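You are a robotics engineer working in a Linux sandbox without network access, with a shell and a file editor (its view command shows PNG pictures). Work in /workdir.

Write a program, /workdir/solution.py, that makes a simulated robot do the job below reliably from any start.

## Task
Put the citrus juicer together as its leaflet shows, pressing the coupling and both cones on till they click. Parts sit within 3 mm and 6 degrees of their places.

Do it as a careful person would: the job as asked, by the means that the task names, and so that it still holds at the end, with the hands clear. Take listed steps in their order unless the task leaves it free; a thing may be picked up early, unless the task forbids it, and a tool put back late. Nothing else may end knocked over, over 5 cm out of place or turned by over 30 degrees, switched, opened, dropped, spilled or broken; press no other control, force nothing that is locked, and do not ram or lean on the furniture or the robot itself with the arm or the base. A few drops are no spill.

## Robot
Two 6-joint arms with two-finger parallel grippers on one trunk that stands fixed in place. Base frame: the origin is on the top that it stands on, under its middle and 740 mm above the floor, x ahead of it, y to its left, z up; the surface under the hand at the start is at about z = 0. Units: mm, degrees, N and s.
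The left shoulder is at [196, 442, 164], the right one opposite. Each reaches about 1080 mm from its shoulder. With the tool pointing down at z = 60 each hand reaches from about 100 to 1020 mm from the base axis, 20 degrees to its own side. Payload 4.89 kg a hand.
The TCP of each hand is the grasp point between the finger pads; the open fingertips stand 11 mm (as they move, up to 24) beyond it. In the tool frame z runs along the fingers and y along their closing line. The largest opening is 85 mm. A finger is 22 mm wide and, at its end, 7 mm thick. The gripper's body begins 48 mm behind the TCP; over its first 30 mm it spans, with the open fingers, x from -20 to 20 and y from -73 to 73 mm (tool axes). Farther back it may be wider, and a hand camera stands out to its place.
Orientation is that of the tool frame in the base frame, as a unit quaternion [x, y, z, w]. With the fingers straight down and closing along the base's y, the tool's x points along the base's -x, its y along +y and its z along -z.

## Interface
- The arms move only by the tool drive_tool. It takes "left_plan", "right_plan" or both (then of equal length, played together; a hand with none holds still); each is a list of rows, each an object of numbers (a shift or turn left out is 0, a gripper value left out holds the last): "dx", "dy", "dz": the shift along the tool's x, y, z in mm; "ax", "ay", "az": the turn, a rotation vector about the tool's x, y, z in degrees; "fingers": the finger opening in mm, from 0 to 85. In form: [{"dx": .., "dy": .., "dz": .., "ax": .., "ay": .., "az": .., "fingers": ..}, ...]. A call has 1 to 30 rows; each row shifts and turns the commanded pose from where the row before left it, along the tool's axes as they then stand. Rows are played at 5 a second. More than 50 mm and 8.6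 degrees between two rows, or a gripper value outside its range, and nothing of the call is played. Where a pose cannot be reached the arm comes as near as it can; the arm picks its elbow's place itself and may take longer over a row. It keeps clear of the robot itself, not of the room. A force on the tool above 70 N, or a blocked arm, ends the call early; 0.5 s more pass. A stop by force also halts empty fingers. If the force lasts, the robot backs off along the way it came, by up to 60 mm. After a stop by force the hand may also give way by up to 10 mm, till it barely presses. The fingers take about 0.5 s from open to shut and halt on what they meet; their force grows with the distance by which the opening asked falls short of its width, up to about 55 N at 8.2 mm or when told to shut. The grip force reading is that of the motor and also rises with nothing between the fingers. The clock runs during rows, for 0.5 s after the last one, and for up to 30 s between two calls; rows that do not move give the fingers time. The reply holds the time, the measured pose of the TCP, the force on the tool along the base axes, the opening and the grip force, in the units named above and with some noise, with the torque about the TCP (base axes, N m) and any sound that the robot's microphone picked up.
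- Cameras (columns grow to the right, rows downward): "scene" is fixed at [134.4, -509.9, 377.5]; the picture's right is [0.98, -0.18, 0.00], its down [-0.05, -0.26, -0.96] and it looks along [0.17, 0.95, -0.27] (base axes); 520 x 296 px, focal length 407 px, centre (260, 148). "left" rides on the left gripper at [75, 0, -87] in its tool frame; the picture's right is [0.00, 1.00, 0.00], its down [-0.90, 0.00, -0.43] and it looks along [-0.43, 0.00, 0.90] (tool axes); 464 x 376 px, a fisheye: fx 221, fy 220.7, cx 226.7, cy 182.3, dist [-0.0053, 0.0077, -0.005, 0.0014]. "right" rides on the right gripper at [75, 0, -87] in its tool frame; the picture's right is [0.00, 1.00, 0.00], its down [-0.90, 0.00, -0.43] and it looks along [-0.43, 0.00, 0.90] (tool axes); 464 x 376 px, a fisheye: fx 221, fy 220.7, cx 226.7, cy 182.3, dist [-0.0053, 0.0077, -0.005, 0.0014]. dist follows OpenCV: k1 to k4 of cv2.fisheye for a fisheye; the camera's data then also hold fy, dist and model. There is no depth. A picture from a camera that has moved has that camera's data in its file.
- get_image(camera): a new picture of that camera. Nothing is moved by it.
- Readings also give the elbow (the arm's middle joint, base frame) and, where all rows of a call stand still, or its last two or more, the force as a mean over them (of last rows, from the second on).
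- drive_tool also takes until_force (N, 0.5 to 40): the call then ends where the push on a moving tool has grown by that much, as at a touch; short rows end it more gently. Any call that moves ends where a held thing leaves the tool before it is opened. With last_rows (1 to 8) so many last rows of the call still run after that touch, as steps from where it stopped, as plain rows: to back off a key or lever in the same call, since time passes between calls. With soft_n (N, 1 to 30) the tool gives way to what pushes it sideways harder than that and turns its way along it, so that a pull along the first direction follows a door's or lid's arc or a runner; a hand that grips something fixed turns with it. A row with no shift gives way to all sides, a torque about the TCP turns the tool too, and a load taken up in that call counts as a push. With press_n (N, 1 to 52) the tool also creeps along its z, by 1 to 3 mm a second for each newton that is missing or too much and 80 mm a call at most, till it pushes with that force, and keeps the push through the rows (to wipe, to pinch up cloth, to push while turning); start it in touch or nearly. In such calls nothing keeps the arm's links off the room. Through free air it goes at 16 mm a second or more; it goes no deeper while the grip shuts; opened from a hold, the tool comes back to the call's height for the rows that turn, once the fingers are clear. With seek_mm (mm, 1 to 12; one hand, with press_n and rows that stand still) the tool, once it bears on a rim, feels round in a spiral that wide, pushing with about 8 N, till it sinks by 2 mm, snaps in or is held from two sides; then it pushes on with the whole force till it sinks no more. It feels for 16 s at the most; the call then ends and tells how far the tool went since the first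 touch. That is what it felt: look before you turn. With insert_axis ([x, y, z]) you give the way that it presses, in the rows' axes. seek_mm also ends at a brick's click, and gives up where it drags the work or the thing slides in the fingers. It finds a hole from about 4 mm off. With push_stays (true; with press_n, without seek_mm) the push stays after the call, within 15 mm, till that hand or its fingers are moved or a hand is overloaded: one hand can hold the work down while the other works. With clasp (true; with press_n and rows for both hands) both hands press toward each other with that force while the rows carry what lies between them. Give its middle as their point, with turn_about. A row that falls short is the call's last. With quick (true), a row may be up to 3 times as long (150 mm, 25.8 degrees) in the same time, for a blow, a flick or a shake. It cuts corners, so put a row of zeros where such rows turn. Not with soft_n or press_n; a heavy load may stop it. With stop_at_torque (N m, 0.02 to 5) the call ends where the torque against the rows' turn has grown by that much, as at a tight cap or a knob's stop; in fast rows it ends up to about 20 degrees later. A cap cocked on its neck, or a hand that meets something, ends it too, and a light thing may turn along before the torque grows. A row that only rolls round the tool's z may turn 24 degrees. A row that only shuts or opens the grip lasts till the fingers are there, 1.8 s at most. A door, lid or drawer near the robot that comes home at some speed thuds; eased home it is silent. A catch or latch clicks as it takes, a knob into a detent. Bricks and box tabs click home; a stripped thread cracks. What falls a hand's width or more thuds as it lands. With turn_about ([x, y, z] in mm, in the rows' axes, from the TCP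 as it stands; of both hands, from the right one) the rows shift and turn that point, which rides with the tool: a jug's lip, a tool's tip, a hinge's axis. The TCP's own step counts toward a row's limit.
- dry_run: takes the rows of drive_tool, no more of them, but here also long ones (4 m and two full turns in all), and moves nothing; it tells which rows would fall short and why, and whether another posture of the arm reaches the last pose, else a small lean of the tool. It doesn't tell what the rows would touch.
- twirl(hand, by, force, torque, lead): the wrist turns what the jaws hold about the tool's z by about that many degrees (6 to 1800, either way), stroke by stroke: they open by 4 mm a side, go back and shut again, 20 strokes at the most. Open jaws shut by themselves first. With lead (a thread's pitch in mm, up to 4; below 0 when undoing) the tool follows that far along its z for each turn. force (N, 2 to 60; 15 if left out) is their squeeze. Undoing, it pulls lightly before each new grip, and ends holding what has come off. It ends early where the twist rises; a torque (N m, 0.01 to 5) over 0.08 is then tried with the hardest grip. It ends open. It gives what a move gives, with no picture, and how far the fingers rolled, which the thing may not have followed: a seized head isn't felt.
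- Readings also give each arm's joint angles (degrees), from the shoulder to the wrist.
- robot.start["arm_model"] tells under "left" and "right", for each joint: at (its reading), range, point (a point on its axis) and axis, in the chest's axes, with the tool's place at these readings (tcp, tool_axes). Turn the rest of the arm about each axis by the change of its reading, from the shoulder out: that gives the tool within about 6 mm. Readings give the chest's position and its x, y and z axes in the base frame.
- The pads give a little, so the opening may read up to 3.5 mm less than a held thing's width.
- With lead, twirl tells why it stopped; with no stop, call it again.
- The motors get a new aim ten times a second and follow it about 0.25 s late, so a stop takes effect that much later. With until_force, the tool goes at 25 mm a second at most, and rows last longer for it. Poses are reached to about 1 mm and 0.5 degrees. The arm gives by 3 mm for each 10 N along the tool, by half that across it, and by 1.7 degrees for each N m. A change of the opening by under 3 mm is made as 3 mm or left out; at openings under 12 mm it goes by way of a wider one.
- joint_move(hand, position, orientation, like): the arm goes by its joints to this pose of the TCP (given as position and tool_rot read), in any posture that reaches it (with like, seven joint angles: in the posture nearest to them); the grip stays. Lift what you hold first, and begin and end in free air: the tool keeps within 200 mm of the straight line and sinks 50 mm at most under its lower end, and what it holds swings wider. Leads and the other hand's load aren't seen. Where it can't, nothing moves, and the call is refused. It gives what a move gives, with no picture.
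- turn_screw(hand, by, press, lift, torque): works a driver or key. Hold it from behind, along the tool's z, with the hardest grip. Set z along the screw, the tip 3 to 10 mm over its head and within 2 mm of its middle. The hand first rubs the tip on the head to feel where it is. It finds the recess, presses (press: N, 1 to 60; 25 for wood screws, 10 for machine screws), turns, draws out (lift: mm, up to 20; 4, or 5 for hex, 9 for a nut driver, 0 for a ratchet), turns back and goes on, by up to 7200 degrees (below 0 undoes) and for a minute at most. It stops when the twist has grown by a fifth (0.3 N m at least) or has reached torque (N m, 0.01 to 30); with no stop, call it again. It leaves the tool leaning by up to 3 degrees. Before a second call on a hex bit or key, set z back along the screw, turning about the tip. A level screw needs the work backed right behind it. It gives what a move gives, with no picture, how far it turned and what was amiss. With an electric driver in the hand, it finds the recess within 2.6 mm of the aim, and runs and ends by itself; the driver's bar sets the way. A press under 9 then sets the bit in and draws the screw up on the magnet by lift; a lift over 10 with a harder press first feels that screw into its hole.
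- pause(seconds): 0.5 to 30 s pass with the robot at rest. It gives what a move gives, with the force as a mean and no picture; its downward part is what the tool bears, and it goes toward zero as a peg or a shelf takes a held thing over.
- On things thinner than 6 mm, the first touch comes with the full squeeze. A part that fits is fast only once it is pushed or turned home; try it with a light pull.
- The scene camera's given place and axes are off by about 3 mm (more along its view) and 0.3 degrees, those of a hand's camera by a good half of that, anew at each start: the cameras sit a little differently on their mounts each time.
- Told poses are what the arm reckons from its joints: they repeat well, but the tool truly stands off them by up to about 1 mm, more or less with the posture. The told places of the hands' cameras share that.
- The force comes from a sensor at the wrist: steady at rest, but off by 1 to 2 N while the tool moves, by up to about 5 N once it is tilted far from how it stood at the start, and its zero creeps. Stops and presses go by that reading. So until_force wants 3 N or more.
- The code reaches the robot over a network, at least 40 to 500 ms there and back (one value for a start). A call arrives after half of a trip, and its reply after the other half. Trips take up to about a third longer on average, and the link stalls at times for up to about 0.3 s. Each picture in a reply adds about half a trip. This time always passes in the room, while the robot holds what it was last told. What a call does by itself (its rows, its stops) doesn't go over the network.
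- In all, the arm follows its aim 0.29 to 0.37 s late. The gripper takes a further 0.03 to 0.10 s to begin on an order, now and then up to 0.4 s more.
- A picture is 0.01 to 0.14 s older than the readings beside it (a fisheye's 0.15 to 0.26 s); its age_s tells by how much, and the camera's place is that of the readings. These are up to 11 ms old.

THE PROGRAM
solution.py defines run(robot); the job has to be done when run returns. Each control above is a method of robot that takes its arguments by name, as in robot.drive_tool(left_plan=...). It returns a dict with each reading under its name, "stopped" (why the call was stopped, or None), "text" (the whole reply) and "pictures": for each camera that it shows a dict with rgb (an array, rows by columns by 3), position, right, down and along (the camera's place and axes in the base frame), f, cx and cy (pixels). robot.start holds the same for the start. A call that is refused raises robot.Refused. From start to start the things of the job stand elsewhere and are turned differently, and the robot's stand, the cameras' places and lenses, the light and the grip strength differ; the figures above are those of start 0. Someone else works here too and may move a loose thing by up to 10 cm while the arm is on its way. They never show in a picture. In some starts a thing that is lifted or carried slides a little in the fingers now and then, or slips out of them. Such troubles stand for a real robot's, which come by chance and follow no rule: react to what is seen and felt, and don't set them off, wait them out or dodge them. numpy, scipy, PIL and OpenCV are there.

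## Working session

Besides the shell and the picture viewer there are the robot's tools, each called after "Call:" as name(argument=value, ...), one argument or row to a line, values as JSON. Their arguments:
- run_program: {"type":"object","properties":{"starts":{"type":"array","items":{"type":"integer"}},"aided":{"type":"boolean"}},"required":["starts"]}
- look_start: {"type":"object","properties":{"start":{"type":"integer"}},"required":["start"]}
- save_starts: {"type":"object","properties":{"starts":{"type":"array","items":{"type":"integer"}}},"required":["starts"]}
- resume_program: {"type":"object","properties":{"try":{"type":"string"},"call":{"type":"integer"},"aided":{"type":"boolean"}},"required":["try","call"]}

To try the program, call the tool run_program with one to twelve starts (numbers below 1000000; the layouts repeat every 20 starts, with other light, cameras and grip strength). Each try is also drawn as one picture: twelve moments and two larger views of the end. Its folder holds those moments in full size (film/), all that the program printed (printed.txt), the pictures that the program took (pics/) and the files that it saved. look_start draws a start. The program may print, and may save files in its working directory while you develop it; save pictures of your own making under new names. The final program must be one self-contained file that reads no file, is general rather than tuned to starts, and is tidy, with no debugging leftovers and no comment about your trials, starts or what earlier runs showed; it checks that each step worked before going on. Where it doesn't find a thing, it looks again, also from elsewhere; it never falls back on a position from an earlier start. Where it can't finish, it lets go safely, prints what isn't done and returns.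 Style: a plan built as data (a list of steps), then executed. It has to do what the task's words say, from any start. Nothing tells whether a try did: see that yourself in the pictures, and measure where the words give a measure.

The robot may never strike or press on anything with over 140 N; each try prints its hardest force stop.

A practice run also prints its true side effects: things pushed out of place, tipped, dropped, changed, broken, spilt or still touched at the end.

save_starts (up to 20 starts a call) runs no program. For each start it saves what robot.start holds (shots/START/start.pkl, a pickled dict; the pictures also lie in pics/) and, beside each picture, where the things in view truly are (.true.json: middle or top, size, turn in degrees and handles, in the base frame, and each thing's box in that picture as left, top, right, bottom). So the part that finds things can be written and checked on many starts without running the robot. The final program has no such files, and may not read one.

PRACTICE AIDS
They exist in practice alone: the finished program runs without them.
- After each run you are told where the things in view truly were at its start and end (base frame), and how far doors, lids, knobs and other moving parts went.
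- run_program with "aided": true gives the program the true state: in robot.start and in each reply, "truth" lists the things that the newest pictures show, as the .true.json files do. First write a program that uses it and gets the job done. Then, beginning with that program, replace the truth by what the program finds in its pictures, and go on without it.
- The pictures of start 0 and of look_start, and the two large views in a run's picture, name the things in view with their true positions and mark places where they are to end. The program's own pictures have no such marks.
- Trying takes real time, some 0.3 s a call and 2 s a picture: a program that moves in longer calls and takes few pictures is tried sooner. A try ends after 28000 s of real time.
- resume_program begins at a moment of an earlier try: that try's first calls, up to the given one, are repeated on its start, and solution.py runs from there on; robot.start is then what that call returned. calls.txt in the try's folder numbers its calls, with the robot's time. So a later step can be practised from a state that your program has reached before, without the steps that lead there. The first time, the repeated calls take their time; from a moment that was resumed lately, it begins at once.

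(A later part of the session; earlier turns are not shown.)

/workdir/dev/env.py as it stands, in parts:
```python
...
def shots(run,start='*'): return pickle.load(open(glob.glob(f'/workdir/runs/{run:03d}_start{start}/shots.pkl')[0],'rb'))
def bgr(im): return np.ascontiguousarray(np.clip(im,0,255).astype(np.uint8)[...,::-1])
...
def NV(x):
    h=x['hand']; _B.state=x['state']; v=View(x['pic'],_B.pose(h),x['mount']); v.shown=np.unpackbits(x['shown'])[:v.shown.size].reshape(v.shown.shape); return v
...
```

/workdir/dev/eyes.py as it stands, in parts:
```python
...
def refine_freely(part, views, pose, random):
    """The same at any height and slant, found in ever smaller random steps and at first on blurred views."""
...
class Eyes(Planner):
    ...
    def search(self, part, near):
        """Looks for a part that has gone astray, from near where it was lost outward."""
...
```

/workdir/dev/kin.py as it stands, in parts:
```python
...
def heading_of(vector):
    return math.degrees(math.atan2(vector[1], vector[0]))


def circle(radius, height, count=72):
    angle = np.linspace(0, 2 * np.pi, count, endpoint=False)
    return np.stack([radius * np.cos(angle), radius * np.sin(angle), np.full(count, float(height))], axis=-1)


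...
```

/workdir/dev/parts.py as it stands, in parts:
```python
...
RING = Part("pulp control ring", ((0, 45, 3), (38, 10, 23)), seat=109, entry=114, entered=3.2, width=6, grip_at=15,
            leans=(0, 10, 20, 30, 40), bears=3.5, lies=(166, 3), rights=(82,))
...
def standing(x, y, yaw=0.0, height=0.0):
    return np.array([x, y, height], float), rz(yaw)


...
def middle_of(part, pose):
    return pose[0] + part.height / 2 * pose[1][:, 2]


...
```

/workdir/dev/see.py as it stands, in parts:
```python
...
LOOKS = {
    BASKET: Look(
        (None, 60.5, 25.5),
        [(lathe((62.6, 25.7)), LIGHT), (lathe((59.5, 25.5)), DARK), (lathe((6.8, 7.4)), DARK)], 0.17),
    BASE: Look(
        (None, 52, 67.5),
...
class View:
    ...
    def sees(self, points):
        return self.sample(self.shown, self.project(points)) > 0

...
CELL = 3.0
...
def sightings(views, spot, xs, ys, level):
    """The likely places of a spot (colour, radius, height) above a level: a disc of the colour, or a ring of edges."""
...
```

```bash
cd /workdir && cat dev/motion.py
```

```text
# ---- Moving without touching anything --------------------------------------------------------------------------------


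class Trouble(Exception):
    """A step didn't work out."""


# Balls that enclose the robot's trunk and mast.
MAST = np.vstack([np.linspace([12, 0, 110, 22], [-160, 0, 780, 22], 24),
                  [[-145, 0, 900, 85], [0, 0, 40, 45], [50, 0, 100, 32], [-40, 0, 100, 32]]])
HEADROOM = 100.0
BERTH = 4.0
FELL_SHORT = "out of reach"


def from_corner(side, top):
    return np.where((side > 0) & (top > 0), np.hypot(side, top), np.maximum(side, top))


class Room:
    """What the arms keep clear of: the wall, the leaflet, the bench's far side, and the parts as upright posts."""

    def __init__(self):
        self.posts = {}
        self.wall = 560.0
        self.leaflet = None
        self.right_end = None
        self.berth = BERTH

    def from_fixtures(self, points, radii):
        x, y, z = np.moveaxis(points, -1, 0)
        gaps = [self.wall - 10 - y]
        if self.leaflet is None:
            gaps.append(np.maximum(450 - x, z - 280))
        else:
            front, middle = self.leaflet
            slope = (front - x) * 0.885 + z * 0.466
            gaps.append(np.maximum.reduce([slope, z - 268, np.abs(y - middle) - 213]) - 8 - self.berth)
            gaps.append(np.maximum.reduce([slope, z - 268, y - self.right_end + 40]) - 8 - self.berth)
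            gaps.append(np.maximum(z - 25, y - self.right_end))
            gaps.append(np.maximum(z - 115, y - self.right_end + 60))
            gaps.append(front + 190 - x)
        return (np.minimum.reduce(gaps) - radii).min(axis=1)

    def things_at(self, point):
        return [thing for thing, posts in self.posts.items()
                if any(math.dist(post[:2], point[:2]) < post[2] + 4 for post in posts)]

    def from_things(self, points, radii, skip=()):
        x, y, z = np.moveaxis(points, -1, 0)
        gaps = np.full(x.shape, np.inf)
        posts = [post for thing, own in self.posts.items() if thing not in skip for post in own]
        for px, py, radius, height in posts:
            gaps = np.minimum(gaps, from_corner(np.hypot(x - px, y - py) - radius, z - height) - self.berth)
        return (gaps - radii).min(axis=1)


def rows_through(poses):
    rows = []
    for (p, axes), (q, next_axes) in zip(poses, poses[1:]):
        values = [*(axes.T @ (q - p)), *turn_of(axes.T @ next_axes)]
        rows.append(dict(zip(("dx", "dy", "dz", "ax", "ay", "az"), map(float, values))))
    return rows


def blend(start, end, share):
    return start[0] + share * (end[0] - start[0]), turn(share * turn_of(end[1] @ start[1].T)) @ start[1]


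def apart(first, second):
    return np.linalg.norm(first[0] - second[0]), np.linalg.norm(turn_of(first[1] @ second[1].T))


def straight(start, end, step):
    distance, angle = apart(start, end)
    count = max(1, math.ceil(distance / step), math.ceil(angle / 7.8))
    return [blend(start, end, (i + 1) / count) for i in range(count)]


class Body:
    """The two arms: their readings, their clearances and their moves."""

    def __init__(self, robot):
        self.robot = robot
        self.state = robot.start
        self.arms = {hand: Arm(hand, robot.start) for hand in HANDS}
        self.room = Room()
        self.loads = {hand: () for hand in HANDS}
        self.aims = {hand: self.pose(hand) for hand in HANDS}
        self.cutoffs = {hand: -np.inf for hand in HANDS}
        self.dead_ends = {hand: [] for hand in HANDS}
        self.clicks = 0
        self.random = np.random.default_rng(0)

    def other(self, hand):
        return HANDS[1 - HANDS.index(hand)]

    def pose(self, hand):
        return np.array(self.state[hand + "_position"]), Rotation.from_quat(self.state[hand + "_tool_rot"]).as_matrix()

    def joints(self, hand):
        return np.delete(self.state[hand + "_joint angles"], 2)

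    def gap(self, hand):
        return self.state[hand + "_finger_gap"]

    def shape(self, hand):
        return self.arms[hand].balls(self.joints(hand), self.gap(hand), self.loads[hand])

    def margins(self, hand, joints, gap, load=(), skip=(), partner=True):
        """For each posture, its least clearance from things and the robot itself, and its height over the bench."""
        arm = self.arms[hand]
        joints = np.atleast_2d(joints)
        result = np.full((2, len(joints)), -999.0)
        low, high = np.minimum(arm.low, self.joints(hand)), np.maximum(arm.high, self.joints(hand))
        valid = ((joints >= low) & (joints <= high)).all(axis=1)
        if not valid.any():
            return result
        groups = arm.balls(joints[valid], gap, load)
        moving, wrist, tool = joined(groups[1:]), joined(groups[5:]), joined(groups[8:])
        beside = self.shape(self.other(hand))
        result[0, valid] = np.minimum.reduce([
            between(joined(groups[:3]), joined(slimmed(groups[5:]))) - 34,
            between(joined(groups[4:6]), (tool[0][:, 2:], tool[1][2:])) - 25,
            between(moving, (MAST[None, :, :3], MAST[:, 3])) - 12,
            between(joined(slimmed(groups[1:])), joined(beside if partner else beside[:1])) - 40,
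            self.room.from_fixtures(*joined(groups[2:])),
            self.room.from_things(*moving, skip)])
        result[1, valid] = (wrist[0][..., 2] - wrist[1])[:, wrist[1] > 8].min(axis=1)
        return result

    def slack(self, *posture, **options):
        return self.margins(*posture, **options).min(axis=0)

    def force(self, hand):
        return np.array(self.state[hand + "_force"])

    def listen(self, reply):
        self.clicks += any(word in str(reply.get("heard", "")) for word in ("snap", "click"))
        return reply

    def drive(self, hand, rows, **options):
        """Plays the rows; returns why they ended early, if they did."""
        for first in range(0, len(rows), 30):
            try:
                self.state = self.listen(self.robot.drive_tool(**{hand + "_plan": rows[first:first + 30]}, **options))
            except self.robot.Refused as refusal:
                self.aims[hand] = self.pose(hand)
                raise Trouble(f"a move was refused ({refusal})") from refusal
            if self.state["stopped"] or FELL_SHORT in self.state["text"]:
                self.aims[hand] = self.pose(hand)
                return self.state["stopped"] or FELL_SHORT
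        return None

    def follow(self, hand, poses, fingers=None, **options):
        """Drives through the poses. Rows count from the commanded pose, which is kept track of here."""
        rows = rows_through([self.aims[hand], *poses])
        if fingers is not None:
            rows[0]["fingers"] = float(fingers)
        self.aims[hand] = poses[-1]
        return self.drive(hand, rows, **options)

    def advance(self, hand, pose, step, fingers=None, **guard):
        """Moves straight toward the pose, in several goes near the robot's own body; tells whether it was stopped."""
        for _ in range(8):
            ended = self.follow(hand, straight(self.aims[hand], pose, step), fingers, **guard)
            if ended != FELL_SHORT:
                return bool(ended)
        self.give_up(hand, pose)

    def line(self, hand, pose, step=40.0, fingers=None):
        """Moves straight to the pose; on the way down, slowly and ready to stop at a touch."""
        guard = {"until_force": 12} if pose[0][2] < self.aims[hand][0][2] - 5 else {}
        if self.advance(hand, pose, step, fingers, **guard):
            self.give_up(hand, pose)

    def give_up(self, hand, pose):
        """Ends the attempt; unless a slip was the reason, postures like this one are avoided in the next."""
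        if "left the tool" not in str(self.state["stopped"]):
            self.dead_ends[hand].append(self.arms[hand].joints(*pose))
        raise Trouble(f"the {hand} arm didn't get through")

    def shift(self, hand, height, step=40.0):
        self.line(hand, raised(self.aims[hand], height), step)

    def feel(self, hand, pose, step):
        """Moves toward the pose until something is touched; tells whether it was."""
        return self.advance(hand, pose, step, until_force=3.5)

    def settle(self, hand):
        """Lets a free hand come to rest, so that further moves count from where it truly is."""
        self.state = self.listen(self.robot.pause(seconds=0.5))
        self.aims[hand] = self.pose(hand)

    def grip(self, hand, gap):
        for _ in range(2):
            if not self.drive(hand, [{"fingers": float(gap)}, {}, {}]):
                break

    def spread(self, hand, gap):
        """Sets the opening of empty fingers, from higher up where they would brush against something."""
        for _ in range(3):
            shapes = [self.arms[hand].balls(self.joints(hand), opening)[-2]
                      for opening in np.linspace(self.gap(hand), gap, 5)]
            if self.room.from_things(*joined(shapes))[0] > 2:
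                break
            self.shift(hand, 25)
        if abs(self.gap(hand) - gap) > 1:
            self.grip(hand, gap)

    def route(self, hand, start, goal):
        """Postures from start to goal between which the arm stays clear, or None."""
        arm = self.arms[hand]

        def margins(joints):
            return self.margins(hand, joints, self.gap(hand), self.loads[hand]) - [[0], [HEADROOM]]

        def free(a, b):
            along = np.linspace(0, 1, int(np.abs(b - a).max() / 2.5) + 3)
            least = np.minimum(ends[:, :1] * (a is start) * (1 - along), ends[:, 1:] * (b is goal) * along) - 1
            return (margins(a + along[:, None] * (b - a)) >= least).all()

        ends = np.minimum(margins([start, goal]), 0)
        if free(start, goal):
            return [start, goal]
        nodes = [start, goal]
        for spread in (8, 18, 35):
            share = self.random.uniform(0, 1, (60, 1)).round(1).clip(0, 1)
            share[:15], share[15:30] = 0, 1
            position, axes = arm.pose(start + share * (goal - start))
            position += self.random.normal(0, 3 * spread, (60, 3)) + UP * self.random.uniform(20, 220, (60, 1))
            vias = arm.joints(position, axes)
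            vias[:, 5] = (start + share * (goal - start))[:, 5] + self.random.normal(0, spread, 60)
            nodes += list(vias[margins(vias).min(axis=0) > 5][:30])
            table = np.array(nodes)
            cost = np.linalg.norm((table[:, None] - table) * [1, 1, 1, 0.6, 0.6, 0.3], axis=-1) + 10
            known = set()
            for _ in range(150):
                before = shortest_path(cost, indices=0, return_predecessors=True)[1]
                if before[1] < 0:
                    break
                chain = [1]
                while chain[0] != 0:
                    chain.insert(0, before[chain[0]])
                for i, j in zip(chain, chain[1:]):
                    if (i, j) not in known and not free(nodes[i], nodes[j]):
                        cost[i, j] = cost[j, i] = np.inf
                        break
                    known.add((i, j))
                else:
                    return [nodes[i] for i in chain]
        return None

    def sweep(self, hand, route, step=44.0, angle=7.5, sinking=12.0):
        """The route as tool poses that are a row apart, closer where the tool sinks toward the bench."""
        fine = np.vstack([np.linspace(a, b, int(np.abs(b - a).max() / 0.12) + 2) for a, b in zip(route, route[1:])])
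        position, axes = self.arms[hand].pose(fine)
        swing = np.degrees(Rotation.from_matrix(axes[1:] @ axes[:-1].transpose(0, 2, 1)).magnitude())
        drop = -np.diff(position[:, 2]) * (position[1:, 2] < 230)
        stride = np.linalg.norm(np.diff(position, axis=0), axis=1)
        effort = np.append(0, np.cumsum(np.maximum.reduce([stride / step, swing / angle, drop / sinking])))
        marks = np.linspace(0, effort[-1], math.ceil(effort[-1] * 1.08) + 2)
        picks = np.searchsorted(effort, marks).clip(0, len(fine) - 1)
        return list(zip(position[picks], axes[picks]))

    def in_reach(self, hand, poses):
        if len(poses) > 31:
            poses = [poses[i] for i in np.linspace(0, len(poses) - 1, 31).round().astype(int)]
        rows = rows_through([self.pose(hand)] + poses[1:])
        return "fall short" not in self.listen(self.robot.dry_run(**{hand + "_plan": rows}))["text"]

    def travel_to(self, hand, goal):
        for _ in range(3):
            route = self.route(hand, self.joints(hand), goal)
            if route is None:
                break
            poses = self.sweep(hand, route)
            if not self.in_reach(hand, poses):
                continue
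            ended = self.follow(hand, straight(self.aims[hand], poses[1], 46) + poses[2:])
            if apart(self.pose(hand), poses[-1])[0] > 4:
                self.settle(hand)
            if ended not in (None, FELL_SHORT):
                self.give_up(hand, poses[-1])
            if apart(self.pose(hand), poses[-1])[0] < 15:
                return True
        return False

    def make_room(self, hand, joints):
        """Moves the other arm away from the postures that this one will take; tells whether there is room."""
        idle = self.other(hand)
        worker = joined(slimmed(self.arms[hand].balls(joints, self.gap(hand), self.loads[hand])[1:]))
        rests = np.array([[heading, lift, 55 - lift, 55, 90, 0]
                          for heading in range(-60, 91, 15) for lift in (-12, 0)], float)
        rests = rests[(self.slack(idle, rests, 85) > 5) & (rests[:, 0] > self.cutoffs[idle])]
        shapes = joined(self.arms[idle].balls(rests, 85))
        room = np.array([between(worker, (points[None], shapes[1])).min() for points in shapes[0]])
        wanted = np.clip(room.max(initial=0) - 15, 42, 110)
        present = between(worker, joined(self.shape(idle))).min()
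        if present > wanted and self.joints(idle)[0] > self.cutoffs[idle]:
            return True
        order = np.argsort(-np.minimum(room, 200) + 0.1 * np.abs(rests[:, 0]))
        return any(self.travel_to(idle, rests[i]) for i in order[:4] if room[i] > 40) or present > 42

    def travel(self, hand, pose, then=()):
        """Takes the hand to the pose, with the other arm out of the way of that one and of those that follow."""
        joints = self.arms[hand].joints(*stacked([pose, *then]))
        if self.make_room(hand, joints) and self.travel_to(hand, joints[0]):
            return True
        way = np.vstack([np.linspace(self.joints(hand), joints[0], 8)[1:], joints])
        return self.make_room(hand, way) and self.travel_to(hand, joints[0])

    def reach(self, hand, pose, then=()):
        if not self.travel(hand, pose, then):
            self.give_up(hand, pose)
```

```bash
cd /workdir && python3 - <<'E'
exec(open('dev/env.py').read())
S=shots(52,455)
print(len(S))
for i,x in enumerate(S[30:],30):
    t=x['truth'].get('pulp control ring') or x['truth']
    print(i,x['hand'],x['tag'],round(x['state']['time_s']),np.round(x['state'][x['hand']+'_position']))
print(S[37]['truth'].keys())
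E
tail -20 runs/052_start455/log.txt | cut -c1-200; cat dev/truth.py
```

```text
246
30 right fit:basket check_seat:basket inspect 347 [444. 134. 209.]
31 right align:pitcher orient_anew:pitcher inspect 352 [406.  28. 125.]
32 right align:pitcher orient_anew:pitcher inspect 359 [395. 110. 169.]
33 right fit:ring pick:ring 365 [178.  58. 129.]
34 right fit:ring pick:ring 370 [179.  60.  84.]
35 right fit:ring insert:ring inspect 385 [512. 150. 300.]
36 right fit:ring retrieve:ring search:ring find_perched:ring inspect 400 [424. 220. 208.]
37 right fit:ring retrieve:ring search:ring find_perched:ring inspect 408 [452. 170. 231.]
38 right fit:ring retrieve:ring search:ring find_perched:ring inspect 414 [388. 189. 222.]
39 right fit:ring retrieve:ring search:ring inspect 421 [378. 231. 202.]
40 right fit:ring retrieve:ring search:ring inspect 427 [482. 159. 212.]
41 right fit:ring retrieve:ring search:ring inspect 431 [472. 309. 172.]
42 left fit:ring retrieve:ring search:ring inspect 445 [468. -69. 173.]
43 left fit:ring retrieve:ring search:ring inspect 449 [251. 101. 163.]
44 left fit:ring retrieve:ring search:ring inspect 453 [230. 282. 180.]
45 left fit:ring retrieve:ring search:ring inspect 458 [213. -63. 147.]
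46 left fit:ring retrieve:ring search:ring inspect 466 [452. 463. 159.]
47 right fit:ring retrieve:ring search:ring inspect 473 [ 480. -153.  163.]
48 left fit:ring retrieve:ring search:ring inspect 477 [284. 466. 150.]
49 right fit:ring retrieve:ring search:ring inspect 481 [ 277. -169.  160.]
50 left fit:ring retrieve:ring search:ring find_perched:ring inspect 488 [382. 167. 226.]
51 left fit:ring retrieve:ring search:ring find_perched:ring inspect 494 [344. 134. 211.]
52 left fit:ring retrieve:ring search:ring find_perched:ring inspect 501 [436. 169. 221.]
53 left fit:ring retrieve:ring search:ring inspect 510 [403. 102. 203.]
54 left fit:ring retrieve:ring search:ring inspect 514 [419. 113. 196.]
55 left fit:ring retrieve:ring search:ring inspect 519 [422. 300. 161.]
56 left fit:ring retrieve:ring search:ring inspect 528 [380. -45. 157.]
57 left fit:ring retrieve:ring search:ring inspect 533 [198. 108. 173.]
58 left fit:ring retrieve:ring search:ring inspect 539 [277. 293. 155.]
59 left fit:ring retrieve:ring search:ring inspect 548 [198.  28. 155.]
60 left fit:ring retrieve:ring search:ring inspect 556 [455. 459. 158.]
61 right fit:ring retrieve:ring search:ring inspect 562 [ 482. -224.  169.]
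62 left fit:ring retrieve:ring search:ring inspect 566 [279. 482. 184.]
63 right fit:ring retrieve:ring search:ring inspect 572 [ 277. -144.  189.]
64 right fit:ring retrieve:ring search:ring find_perched:ring inspect 580 [386. 121. 208.]
65 right fit:ring retrieve:ring search:ring find_perched:ring inspect 592 [365. 125. 205.]
66 right fit:ring retrieve:ring search:ring find_perched:ring inspect 600 [366. 189. 214.]
67 right fit:ring retrieve:ring search:ring inspect 608 [352. 167. 200.]
68 right fit:ring retrieve:ring search:ring inspect 613 [401. 207. 198.]
69 right fit:ring retrieve:ring search:ring inspect 623 [369. 360. 174.]
70 left fit:ring retrieve:ring search:ring inspect 637 [459. -63. 175.]
71 left fit:ring retrieve:ring search:ring inspect 641 [219.  99. 164.]
72 left fit:ring retrieve:ring search:ring inspect 646 [284. 298. 173.]
73 left fit:ring retrieve:ring search:ring inspect 651 [305. -14. 179.]
74 left fit:ring retrieve:ring search:ring inspect 657 [499. 470. 170.]
75 right fit:ring retrieve:ring search:ring inspect 664 [ 484. -144.  154.]
76 left fit:ring retrieve:ring search:ring inspect 668 [271. 522. 163.]
77 right fit:ring retrieve:ring search:ring inspect 672 [ 292. -173.  158.]
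78 right fit:ring retrieve:ring search:ring find_perched:ring inspect 680 [382. 187. 211.]
79 right fit:ring retrieve:ring search:ring find_perched:ring inspect 689 [451. 190. 206.]
80 right fit:ring retrieve:ring search:ring find_perched:ring inspect 693 [446. 123. 203.]
81 right fit:ring retrieve:ring search:ring inspect 699 [445. 153. 218.]
82 right fit:ring retrieve:ring search:ring inspect 703 [495. 178. 204.]
83 right fit:ring retrieve:ring search:ring inspect 715 [380. 344. 150.]
84 left fit:ring retrieve:ring search:ring inspect 729 [472. -50. 156.]
85 left fit:ring retrieve:ring search:ring inspect 735 [204. 110. 158.]
86 left fit:ring retrieve:ring search:ring inspect 739 [216. 266. 171.]
87 left fit:ring retrieve:ring search:ring inspect 745 [185.  -5. 152.]
88 left fit:ring retrieve:ring search:ring inspect 752 [432. 451. 164.]
89 right fit:ring retrieve:ring search:ring inspect 758 [ 442. -237.  157.]
90 left fit:ring retrieve:ring search:ring inspect 764 [288. 507. 177.]
91 right fit:ring retrieve:ring search:ring inspect 770 [ 310. -179.  161.]
92 right fit:ring retrieve:ring search:ring find_perched:ring inspect 778 [393. 198. 217.]
93 right fit:ring retrieve:ring search:ring find_perched:ring inspect 785 [450. 215. 213.]
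94 right fit:ring retrieve:ring search:ring find_perched:ring inspect 790 [405. 173. 216.]
95 right fit:ring retrieve:ring search:ring inspect 796 [415. 249. 197.]
96 right fit:ring retrieve:ring search:ring inspect 801 [366. 190. 198.]
97 left fit:ring retrieve:ring search:ring inspect 812 [455. 372. 166.]
98 left fit:ring retrieve:ring search:ring inspect 818 [491.  29. 165.]
99 left fit:ring retrieve:ring search:ring inspect 825 [196.  94. 159.]
100 left fit:ring retrieve:ring search:ring inspect 830 [249. 283. 187.]
101 left fit:ring retrieve:ring search:ring inspect 836 [174. -11. 153.]
102 left fit:ring retrieve:ring search:ring inspect 843 [447. 446. 164.]
103 right fit:ring retrieve:ring search:ring inspect 850 [ 416. -119.  159.]
104 left fit:ring retrieve:ring search:ring inspect 855 [292. 510. 178.]
105 right fit:ring retrieve:ring search:ring inspect 861 [ 172. -181.  154.]
106 left fit:ring retrieve:ring search:ring find_perched:ring inspect 866 [508. 209. 201.]
107 left fit:ring retrieve:ring search:ring find_perched:ring inspect 873 [400. 136. 213.]
108 left fit:ring retrieve:ring search:ring find_perched:ring inspect 879 [448. 116. 211.]
109 left fit:ring retrieve:ring search:ring inspect 886 [439. 202. 200.]
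110 left fit:ring retrieve:ring search:ring inspect 889 [464. 209. 202.]
111 left fit:ring retrieve:ring search:ring inspect 893 [453. 389. 153.]
112 right fit:ring retrieve:ring search:ring inspect 898 [349. -49. 172.]
113 left fit:ring retrieve:ring search:ring inspect 914 [249. 104. 158.]
114 left fit:ring retrieve:ring search:ring inspect 919 [274. 286. 190.]
115 left fit:ring retrieve:ring search:ring inspect 923 [271. -58. 173.]
116 left fit:ring retrieve:ring search:ring inspect 931 [467. 460. 152.]
117 right fit:ring retrieve:ring search:ring inspect 937 [ 488. -153.  150.]
118 left fit:ring retrieve:ring search:ring inspect 941 [280. 456. 170.]
119 right fit:ring retrieve:ring search:ring inspect 946 [ 234. -114.  155.]
120 left fit:ring retrieve:ring search:ring find_perched:ring inspect 952 [415. 103. 214.]
121 left fit:ring retrieve:ring search:ring find_perched:ring inspect 957 [348. 128. 215.]
122 right fit:ring retrieve:ring search:ring find_perched:ring inspect 966 [443. 171. 222.]
123 right fit:ring retrieve:ring search:ring inspect 976 [334. 159. 198.]
124 right fit:ring retrieve:ring search:ring inspect 979 [383. 145. 201.]
125 right fit:ring retrieve:ring search:ring inspect 984 [384. 305. 163.]
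126 right fit:ring retrieve:ring search:ring inspect 993 [485.   1. 147.]
127 right fit:ring retrieve:ring search:ring inspect 1003 [216. 215. 150.]
128 right fit:ring retrieve:ring search:ring inspect 1010 [274. 270. 178.]
129 left fit:ring retrieve:ring search:ring inspect 1026 [266. -80. 171.]
130 left fit:ring retrieve:ring search:ring inspect 1033 [429. 443. 164.]
131 left fit:ring retrieve:ring search:ring inspect 1042 [ 400. -154.  158.]
132 left fit:ring retrieve:ring search:ring inspect 1049 [262. 443. 170.]
133 left fit:ring retrieve:ring search:ring inspect 1063 [ 274. -201.  153.]
134 left fit:ring retrieve:ring search:ring find_perched:ring inspect 1068 [500. 167. 212.]
135 left fit:ring retrieve:ring search:ring find_perched:ring inspect 1073 [439. 172. 240.]
136 left fit:ring retrieve:ring search:ring find_perched:ring inspect 1079 [417. 153. 220.]
137 left fit:ring retrieve:ring search:ring inspect 1085 [411. 250. 197.]
138 left fit:ring retrieve:ring search:ring inspect 1089 [406. 222. 199.]
139 left fit:ring retrieve:ring search:ring inspect 1093 [396. 373. 164.]
140 right fit:ring retrieve:ring search:ring inspect 1100 [499.  -0. 158.]
141 left fit:ring retrieve:ring search:ring inspect 1105 [252. 230. 162.]
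142 left fit:ring retrieve:ring search:ring inspect 1112 [243. 276. 163.]
143 left fit:ring retrieve:ring search:ring inspect 1122 [283.   2. 162.]
144 left fit:ring retrieve:ring search:ring inspect 1130 [364. 528. 170.]
145 right fit:ring retrieve:ring search:ring inspect 1136 [ 480. -229.  158.]
146 left fit:ring retrieve:ring search:ring inspect 1143 [279. 518. 182.]
147 right fit:ring retrieve:ring search:ring inspect 1148 [ 241. -244.  164.]
148 left fit:ring retrieve:ring search:ring find_perched:ring inspect 1155 [424. 104. 215.]
149 left fit:ring retrieve:ring search:ring find_perched:ring inspect 1161 [442. 160. 220.]
150 left fit:ring retrieve:ring search:ring find_perched:ring inspect 1167 [434. 166. 223.]
151 left fit:ring retrieve:ring search:ring inspect 1175 [447. 100. 196.]
152 left fit:ring retrieve:ring search:ring inspect 1179 [482. 147. 205.]
153 left fit:ring retrieve:ring search:ring inspect 1184 [468. 304. 172.]
154 left fit:ring retrieve:ring search:ring inspect 1193 [387.   7. 161.]
155 left fit:ring retrieve:ring search:ring inspect 1197 [161. 145. 175.]
156 left fit:ring retrieve:ring search:ring inspect 1205 [277. 289. 161.]
157 right fit:ring retrieve:ring search:ring inspect 1209 [205. -58. 159.]
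158 left fit:ring retrieve:ring search:ring inspect 1214 [413. 448. 169.]
159 right fit:ring retrieve:ring search:ring inspect 1219 [ 371. -198.  158.]
160 left fit:ring retrieve:ring search:ring inspect 1223 [274. 467. 169.]
161 right fit:ring retrieve:ring search:ring inspect 1232 [ 295. -159.  151.]
162 right fit:ring retrieve:ring search:ring find_perched:ring inspect 1238 [414. 218. 207.]
163 right fit:ring retrieve:ring search:ring find_perched:ring inspect 1246 [456. 186. 215.]
164 right fit:ring retrieve:ring search:ring find_perched:ring inspect 1250 [433. 167. 222.]
165 right fit:ring retrieve:ring search:ring inspect 1257 [421. 227. 208.]
166 right fit:ring retrieve:ring search:ring inspect 1261 [476. 229. 206.]
167 right fit:ring retrieve:ring search:ring inspect 1272 [363. 330. 176.]
168 left fit:ring retrieve:ring search:ring inspect 1285 [486.  -5. 151.]
169 left fit:ring retrieve:ring search:ring inspect 1291 [212. 107. 160.]
170 left fit:ring retrieve:ring search:ring inspect 1295 [222. 283. 154.]
171 left fit:ring retrieve:ring search:ring inspect 1302 [178.  26. 167.]
172 left fit:ring retrieve:ring search:ring inspect 1309 [417. 446. 173.]
173 right fit:ring retrieve:ring search:ring inspect 1315 [ 503. -176.  152.]
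174 left fit:ring retrieve:ring search:ring inspect 1320 [277. 497. 148.]
175 right fit:ring retrieve:ring search:ring inspect 1325 [ 271. -188.  162.]
176 left fit:ring retrieve:ring search:ring find_perched:ring inspect 1331 [424.  81. 214.]
177 left fit:ring retrieve:ring search:ring find_perched:ring inspect 1337 [439. 183. 213.]
178 left fit:ring retrieve:ring search:ring find_perched:ring inspect 1344 [333. 185. 215.]
179 left fit:ring retrieve:ring search:ring inspect 1350 [350. 190. 206.]
180 left fit:ring retrieve:ring search:ring inspect 1355 [403. 222. 209.]
181 left fit:ring retrieve:ring search:ring inspect 1359 [450. 388. 172.]
182 left fit:ring retrieve:ring search:ring inspect 1366 [480. -11. 156.]
183 left fit:ring retrieve:ring search:ring inspect 1372 [245. 107. 183.]
184 left fit:ring retrieve:ring search:ring inspect 1376 [245. 265. 175.]
185 right fit:ring retrieve:ring search:ring inspect 1384 [291.  13. 156.]
186 left fit:ring retrieve:ring search:ring inspect 1390 [506. 495. 178.]
187 right fit:ring retrieve:ring search:ring inspect 1394 [ 447. -113.  160.]
188 left fit:ring retrieve:ring search:ring inspect 1398 [295. 522. 152.]
189 right fit:ring retrieve:ring search:ring inspect 1402 [ 224. -127.  164.]
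190 right fit:ring retrieve:ring search:ring find_perched:ring inspect 1409 [384. 133. 212.]
191 right fit:ring retrieve:ring search:ring find_perched:ring inspect 1418 [320. 214. 207.]
192 right fit:ring retrieve:ring search:ring find_perched:ring inspect 1424 [372. 179. 227.]
193 right fit:ring retrieve:ring search:ring inspect 1433 [466. 119. 215.]
194 right fit:ring retrieve:ring search:ring inspect 1437 [470.  91. 203.]
195 right fit:ring retrieve:ring search:ring inspect 1441 [431. 278. 201.]
196 right fit:ring retrieve:ring search:ring inspect 1447 [495. -25. 167.]
197 right fit:ring retrieve:ring search:ring inspect 1453 [241.  92. 150.]
198 right fit:ring retrieve:ring search:ring inspect 1457 [241. 256. 169.]
199 right fit:ring retrieve:ring search:ring inspect 1465 [272.  55. 155.]
200 left fit:ring retrieve:ring search:ring inspect 1474 [485. 484. 158.]
201 right fit:ring retrieve:ring search:ring inspect 1478 [ 470. -125.  146.]
202 left fit:ring retrieve:ring search:ring inspect 1483 [282. 510. 153.]
203 right fit:ring retrieve:ring search:ring inspect 1487 [ 298. -168.  161.]
204 left fit:ring retrieve:ring search:ring find_perched:ring inspect 1497 [390. 174. 228.]
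205 left fit:ring retrieve:ring search:ring find_perched:ring inspect 1506 [441. 231. 202.]
206 left fit:ring retrieve:ring search:ring find_perched:ring inspect 1511 [391. 190. 227.]
207 left fit:ring retrieve:ring search:ring inspect 1518 [483. 183. 196.]
208 left fit:ring retrieve:ring search:ring inspect 1523 [491. 196. 197.]
209 left fit:ring retrieve:ring search:ring inspect 1528 [504. 307. 167.]
210 left fit:ring retrieve:ring search:ring inspect 1540 [396. -26. 154.]
211 left fit:ring retrieve:ring search:ring inspect 1545 [219.  96. 168.]
212 left fit:ring retrieve:ring search:ring inspect 1549 [235. 262. 146.]
213 left fit:ring retrieve:ring search:ring inspect 1557 [178.  28. 157.]
214 left fit:ring retrieve:ring search:ring inspect 1564 [457. 470. 157.]
215 right fit:ring retrieve:ring search:ring inspect 1572 [ 408. -122.  164.]
216 left fit:ring retrieve:ring search:ring inspect 1576 [276. 473. 175.]
217 right fit:ring retrieve:ring search:ring inspect 1582 [ 287. -196.  162.]
218 left fit:ring retrieve:ring search:ring find_perched:ring inspect 1589 [401. 128. 233.]
219 left fit:ring retrieve:ring search:ring find_perched:ring inspect 1594 [375. 127. 222.]
220 left fit:ring retrieve:ring search:ring find_perched:ring inspect 1601 [311. 113. 197.]
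221 left fit:ring retrieve:ring search:ring inspect 1606 [375. 146. 210.]
222 left fit:ring retrieve:ring search:ring inspect 1611 [377. 139. 200.]
223 left fit:ring retrieve:ring search:ring inspect 1618 [486. 309. 153.]
224 right fit:ring retrieve:ring search:ring inspect 1622 [465. -60. 157.]
225 right fit:ring retrieve:ring search:ring inspect 1628 [269. 115. 173.]
226 right fit:ring retrieve:ring search:ring inspect 1635 [259. 265. 150.]
227 right fit:ring retrieve:ring search:ring inspect 1644 [190.  42. 158.]
228 left fit:ring retrieve:ring search:ring inspect 1654 [456. 449. 180.]
229 right fit:ring retrieve:ring search:ring inspect 1661 [ 446. -233.  167.]
230 left fit:ring retrieve:ring search:ring inspect 1665 [256. 435. 173.]
231 right fit:ring retrieve:ring search:ring inspect 1672 [ 280. -115.  153.]
232 right fit:ring retrieve:ring search:ring find_perched:ring inspect 1678 [397. 198. 213.]
233 right fit:ring retrieve:ring search:ring find_perched:ring inspect 1686 [323. 253. 203.]
234 right fit:ring retrieve:ring search:ring find_perched:ring inspect 1692 [390. 176. 214.]
235 right fit:ring retrieve:ring search:ring inspect 1701 [442.  93. 200.]
236 right fit:ring retrieve:ring search:ring inspect 1705 [469. 110. 201.]
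237 right fit:ring retrieve:ring search:ring inspect 1710 [505. 328. 161.]
238 left fit:ring retrieve:ring search:ring inspect 1723 [440. -64. 153.]
239 left fit:ring retrieve:ring search:ring inspect 1728 [263. 112. 169.]
240 left fit:ring retrieve:ring search:ring inspect 1733 [285. 335. 160.]
241 left fit:ring retrieve:ring search:ring inspect 1739 [264. -53. 156.]
242 left fit:ring retrieve:ring search:ring inspect 1745 [459. 471. 184.]
243 right fit:ring retrieve:ring search:ring inspect 1752 [ 489. -170.  166.]
244 left fit:ring retrieve:ring search:ring inspect 1756 [286. 460. 176.]
245 right fit:ring retrieve:ring search:ring inspect 1760 [ 297. -181.  159.]
dict_keys(['juicer motor base', 'drive spindle', 'juice pitcher', 'pulp basket', 'pulp control ring', 'dust cover', 'drive coupling', 'lime cone', 'lemon cone', 'spindle holder', 'citrus juicer leaflet', 'stand post', 'brass thumb nut', 'glass vase', 'post holder'])
1710     find pulp control ring False at [412.  160.9 195.8] yaw -98 ERR [-123.  -134.1  158.8] yaw 30 tilt 40
1723      look 238 l [452. -10. 251.]
1723     find pulp control ring False at [412.  160.9 195.8] yaw -98 ERR [-123.  -134.1  158.8] yaw 30 tilt 40
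1728      look 239 l [230. 154. 269.]
1728     find pulp control ring False at [412.  160.9 195.8] yaw -98 ERR [-123.  -134.1  158.8] yaw 30 tilt 40
1733      look 240 l [237. 340. 263.]
1733     find pulp control ring False at [412.  160.9 195.8] yaw -98 ERR [-123.  -134.1  158.8] yaw 30 tilt 40
1739      look 241 l [243.  -7. 257.]
1739     find pulp control ring False at [412.  160.9 195.8] yaw -98 ERR [-123.  -134.1  158.8] yaw 30 tilt 40
1745      look 242 l [421. 508. 284.]
1745     find pulp control ring False at [412.  160.9 195.8] yaw -98 ERR [-123.  -134.1  158.8] yaw 30 tilt 40
1752      look 243 r [ 422. -179.  262.]
1752     find pulp control ring False at [412.  160.9 195.8] yaw -98 ERR [-123.  -134.1  158.8] yaw 30 tilt 40
1756      look 244 l [243. 491. 275.]
1756     find pulp control ring False at [412.  160.9 195.8] yaw -98 ERR [-123.  -134.1  158.8] yaw 30 tilt 40
1760      look 245 r [ 234. -184.  258.]
1760     find pulp control ring False at [412.  160.9 195.8] yaw -98 ERR [-123.  -134.1  158.8] yaw 30 tilt 40
Trying again: the pulp control ring isn't to be seen.
TROUBLE all tries have failed
cpu 92

TN={BASE:'juicer motor base',HOLDER:'spindle holder',**{p:p.name for p in (COUPLING,SPINDLE,PITCHER,BASKET,RING,LIME,LEMON,COVER)}}
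LOOSE=(COUPLING,SPINDLE,PITCHER,BASKET,RING,LIME,LEMON,COVER)
def truepose(T,part):
    t=T[TN[part]]; c=np.array(t['centre'],float)
    if part.lies and abs(t['tilt']-part.lies[0])<(45 if part.lies[0]==90 else 10): return lying(part,c[0],c[1],t['yaw'])
    if part is PITCHER: c-=9.4*rz(t['yaw'])[:,0]
    z=c[2]-part.height/2
    if abs(z)<1.1: z=0
    return standing(c[0],c[1],t['yaw'],z)
```

```bash
cd /workdir && python3 - <<'E'
exec(open('dev/env.py').read())
S=shots(52,455)
ims=[bgr(S[i]['pic']['rgb']) for i in (41,55,111,153)]
cv2.imwrite('v/a.png',np.vstack([np.hstack(ims[:2]),np.hstack(ims[2:])]))
print(S[41]['truth']['pulp control ring'], S[41]['truth']['lemon cone'])
E
```

```text
{'name': 'pulp control ring', 'centre': [535.0, 295.0, 37.0], 'size': [90.0, 90.0, 23.0], 'yaw': -128.0, 'tilt': 40, 'foot_top_z': [-12.0, 86.0]} {'name': 'lemon cone', 'centre': [479.0, 286.0, 23.0], 'size': [56.0, 56.0, 46.0], 'yaw': -60.0, 'tilt': 0, 'foot_top_z': [0.0, 46.0]}
```

View /workdir/v/a.png

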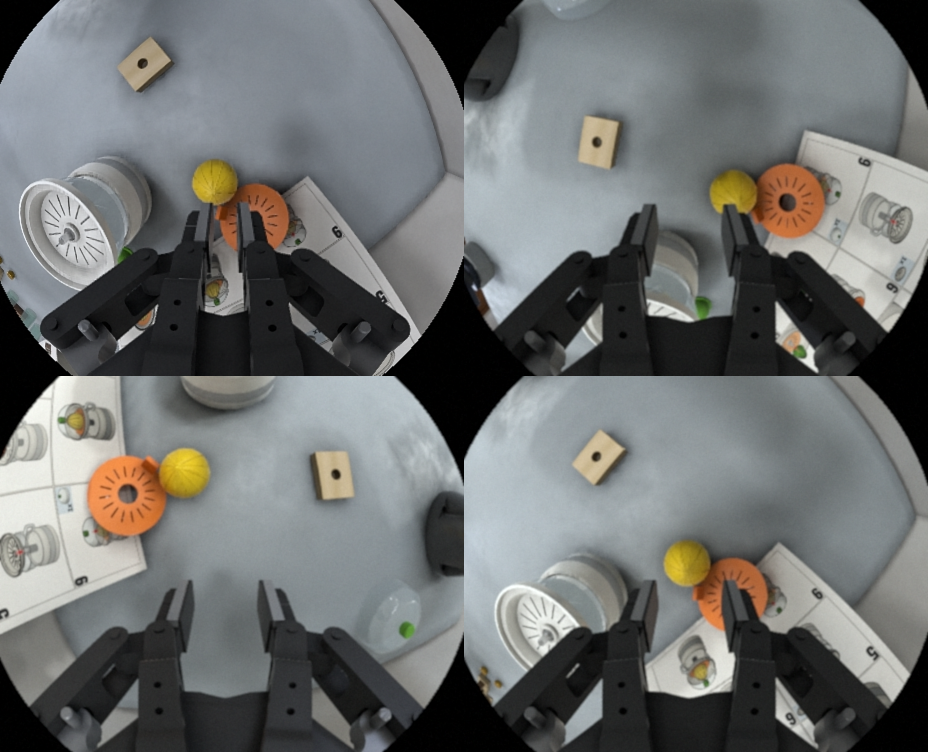

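```bash
cd /workdir && cat > /tmp/t1.py <<'E'
exec(open('dev/env.py').read())
S=shots(52,455)
import re
print(re.search(r'wall.*',open('runs/052_start455/log.txt').read())[0])
xs,ys=np.arange(40,625,CELL),np.arange(-300,650,CELL)
rng=np.random.default_rng(0)
for a in range(39,130,14):
    Vs=[NV(x) for x in S[a:a+11]]
    for lv in (15,):
        L=sightings(Vs,LOOKS[RING].spot,xs,ys,lv)
        print(a,lv,[(round(s,2),p.round()) for s,p in L[:3]])
    if L:
        place=L[0][1]
        near=[v for v in Vs if v.sees(place+circle(30,0)).mean()>0.5]
        for k in range(2):
            p,s=refine_freely(RING,near,standing(*place[:2],0,place[2]),rng)
            print('   ',len(near),middle_of(RING,p).round(),round(np.degrees(np.arccos(p[1][2,2]))),round(heading_of(p[1][:,2])),round(s,2))
E
python3 /tmp/t1.py
```

```text
wall 650.0 leaflet (np.float64(543.0), np.float64(173.0))
39 15 [(np.float32(0.62), array([547., 300.,  16.]))]
    6 [535. 296.  38.] 40 -173 0.69
    6 [535. 296.  38.] 39 -173 0.69
53 15 [(np.float32(0.79), array([547., 297.,  16.]))]
    1 [531. 297.  48.] 24 -178 0.69
    1 [531. 298.  48.] 23 173 0.69
67 15 [(np.float32(0.66), array([547., 300.,  16.]))]
    7 [535. 296.  38.] 40 -173 0.54
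    7 [535. 295.  38.] 40 -173 0.55
81 15 [(np.float32(0.66), array([544., 300.,  16.]))]
    5 [535. 296.  37.] 43 -172 0.74
    5 [535. 296.  37.] 43 -172 0.74
95 15 [(np.float32(0.65), array([547., 297.,  16.]))]
    4 [535. 295.  38.] 41 -174 0.75
    4 [535. 295.  38.] 40 -174 0.76
109 15 [(np.float32(0.54), array([544., 297.,  16.]))]
    4 [537. 295.  38.] 38 -173 0.65
    4 [537. 295.  37.] 38 -173 0.65
123 15 [(np.float32(0.56), array([544., 297.,  16.]))]
    4 [536. 296.  38.] 38 -174 0.65
    4 [536. 296.  38.] 38 -174 0.65
```

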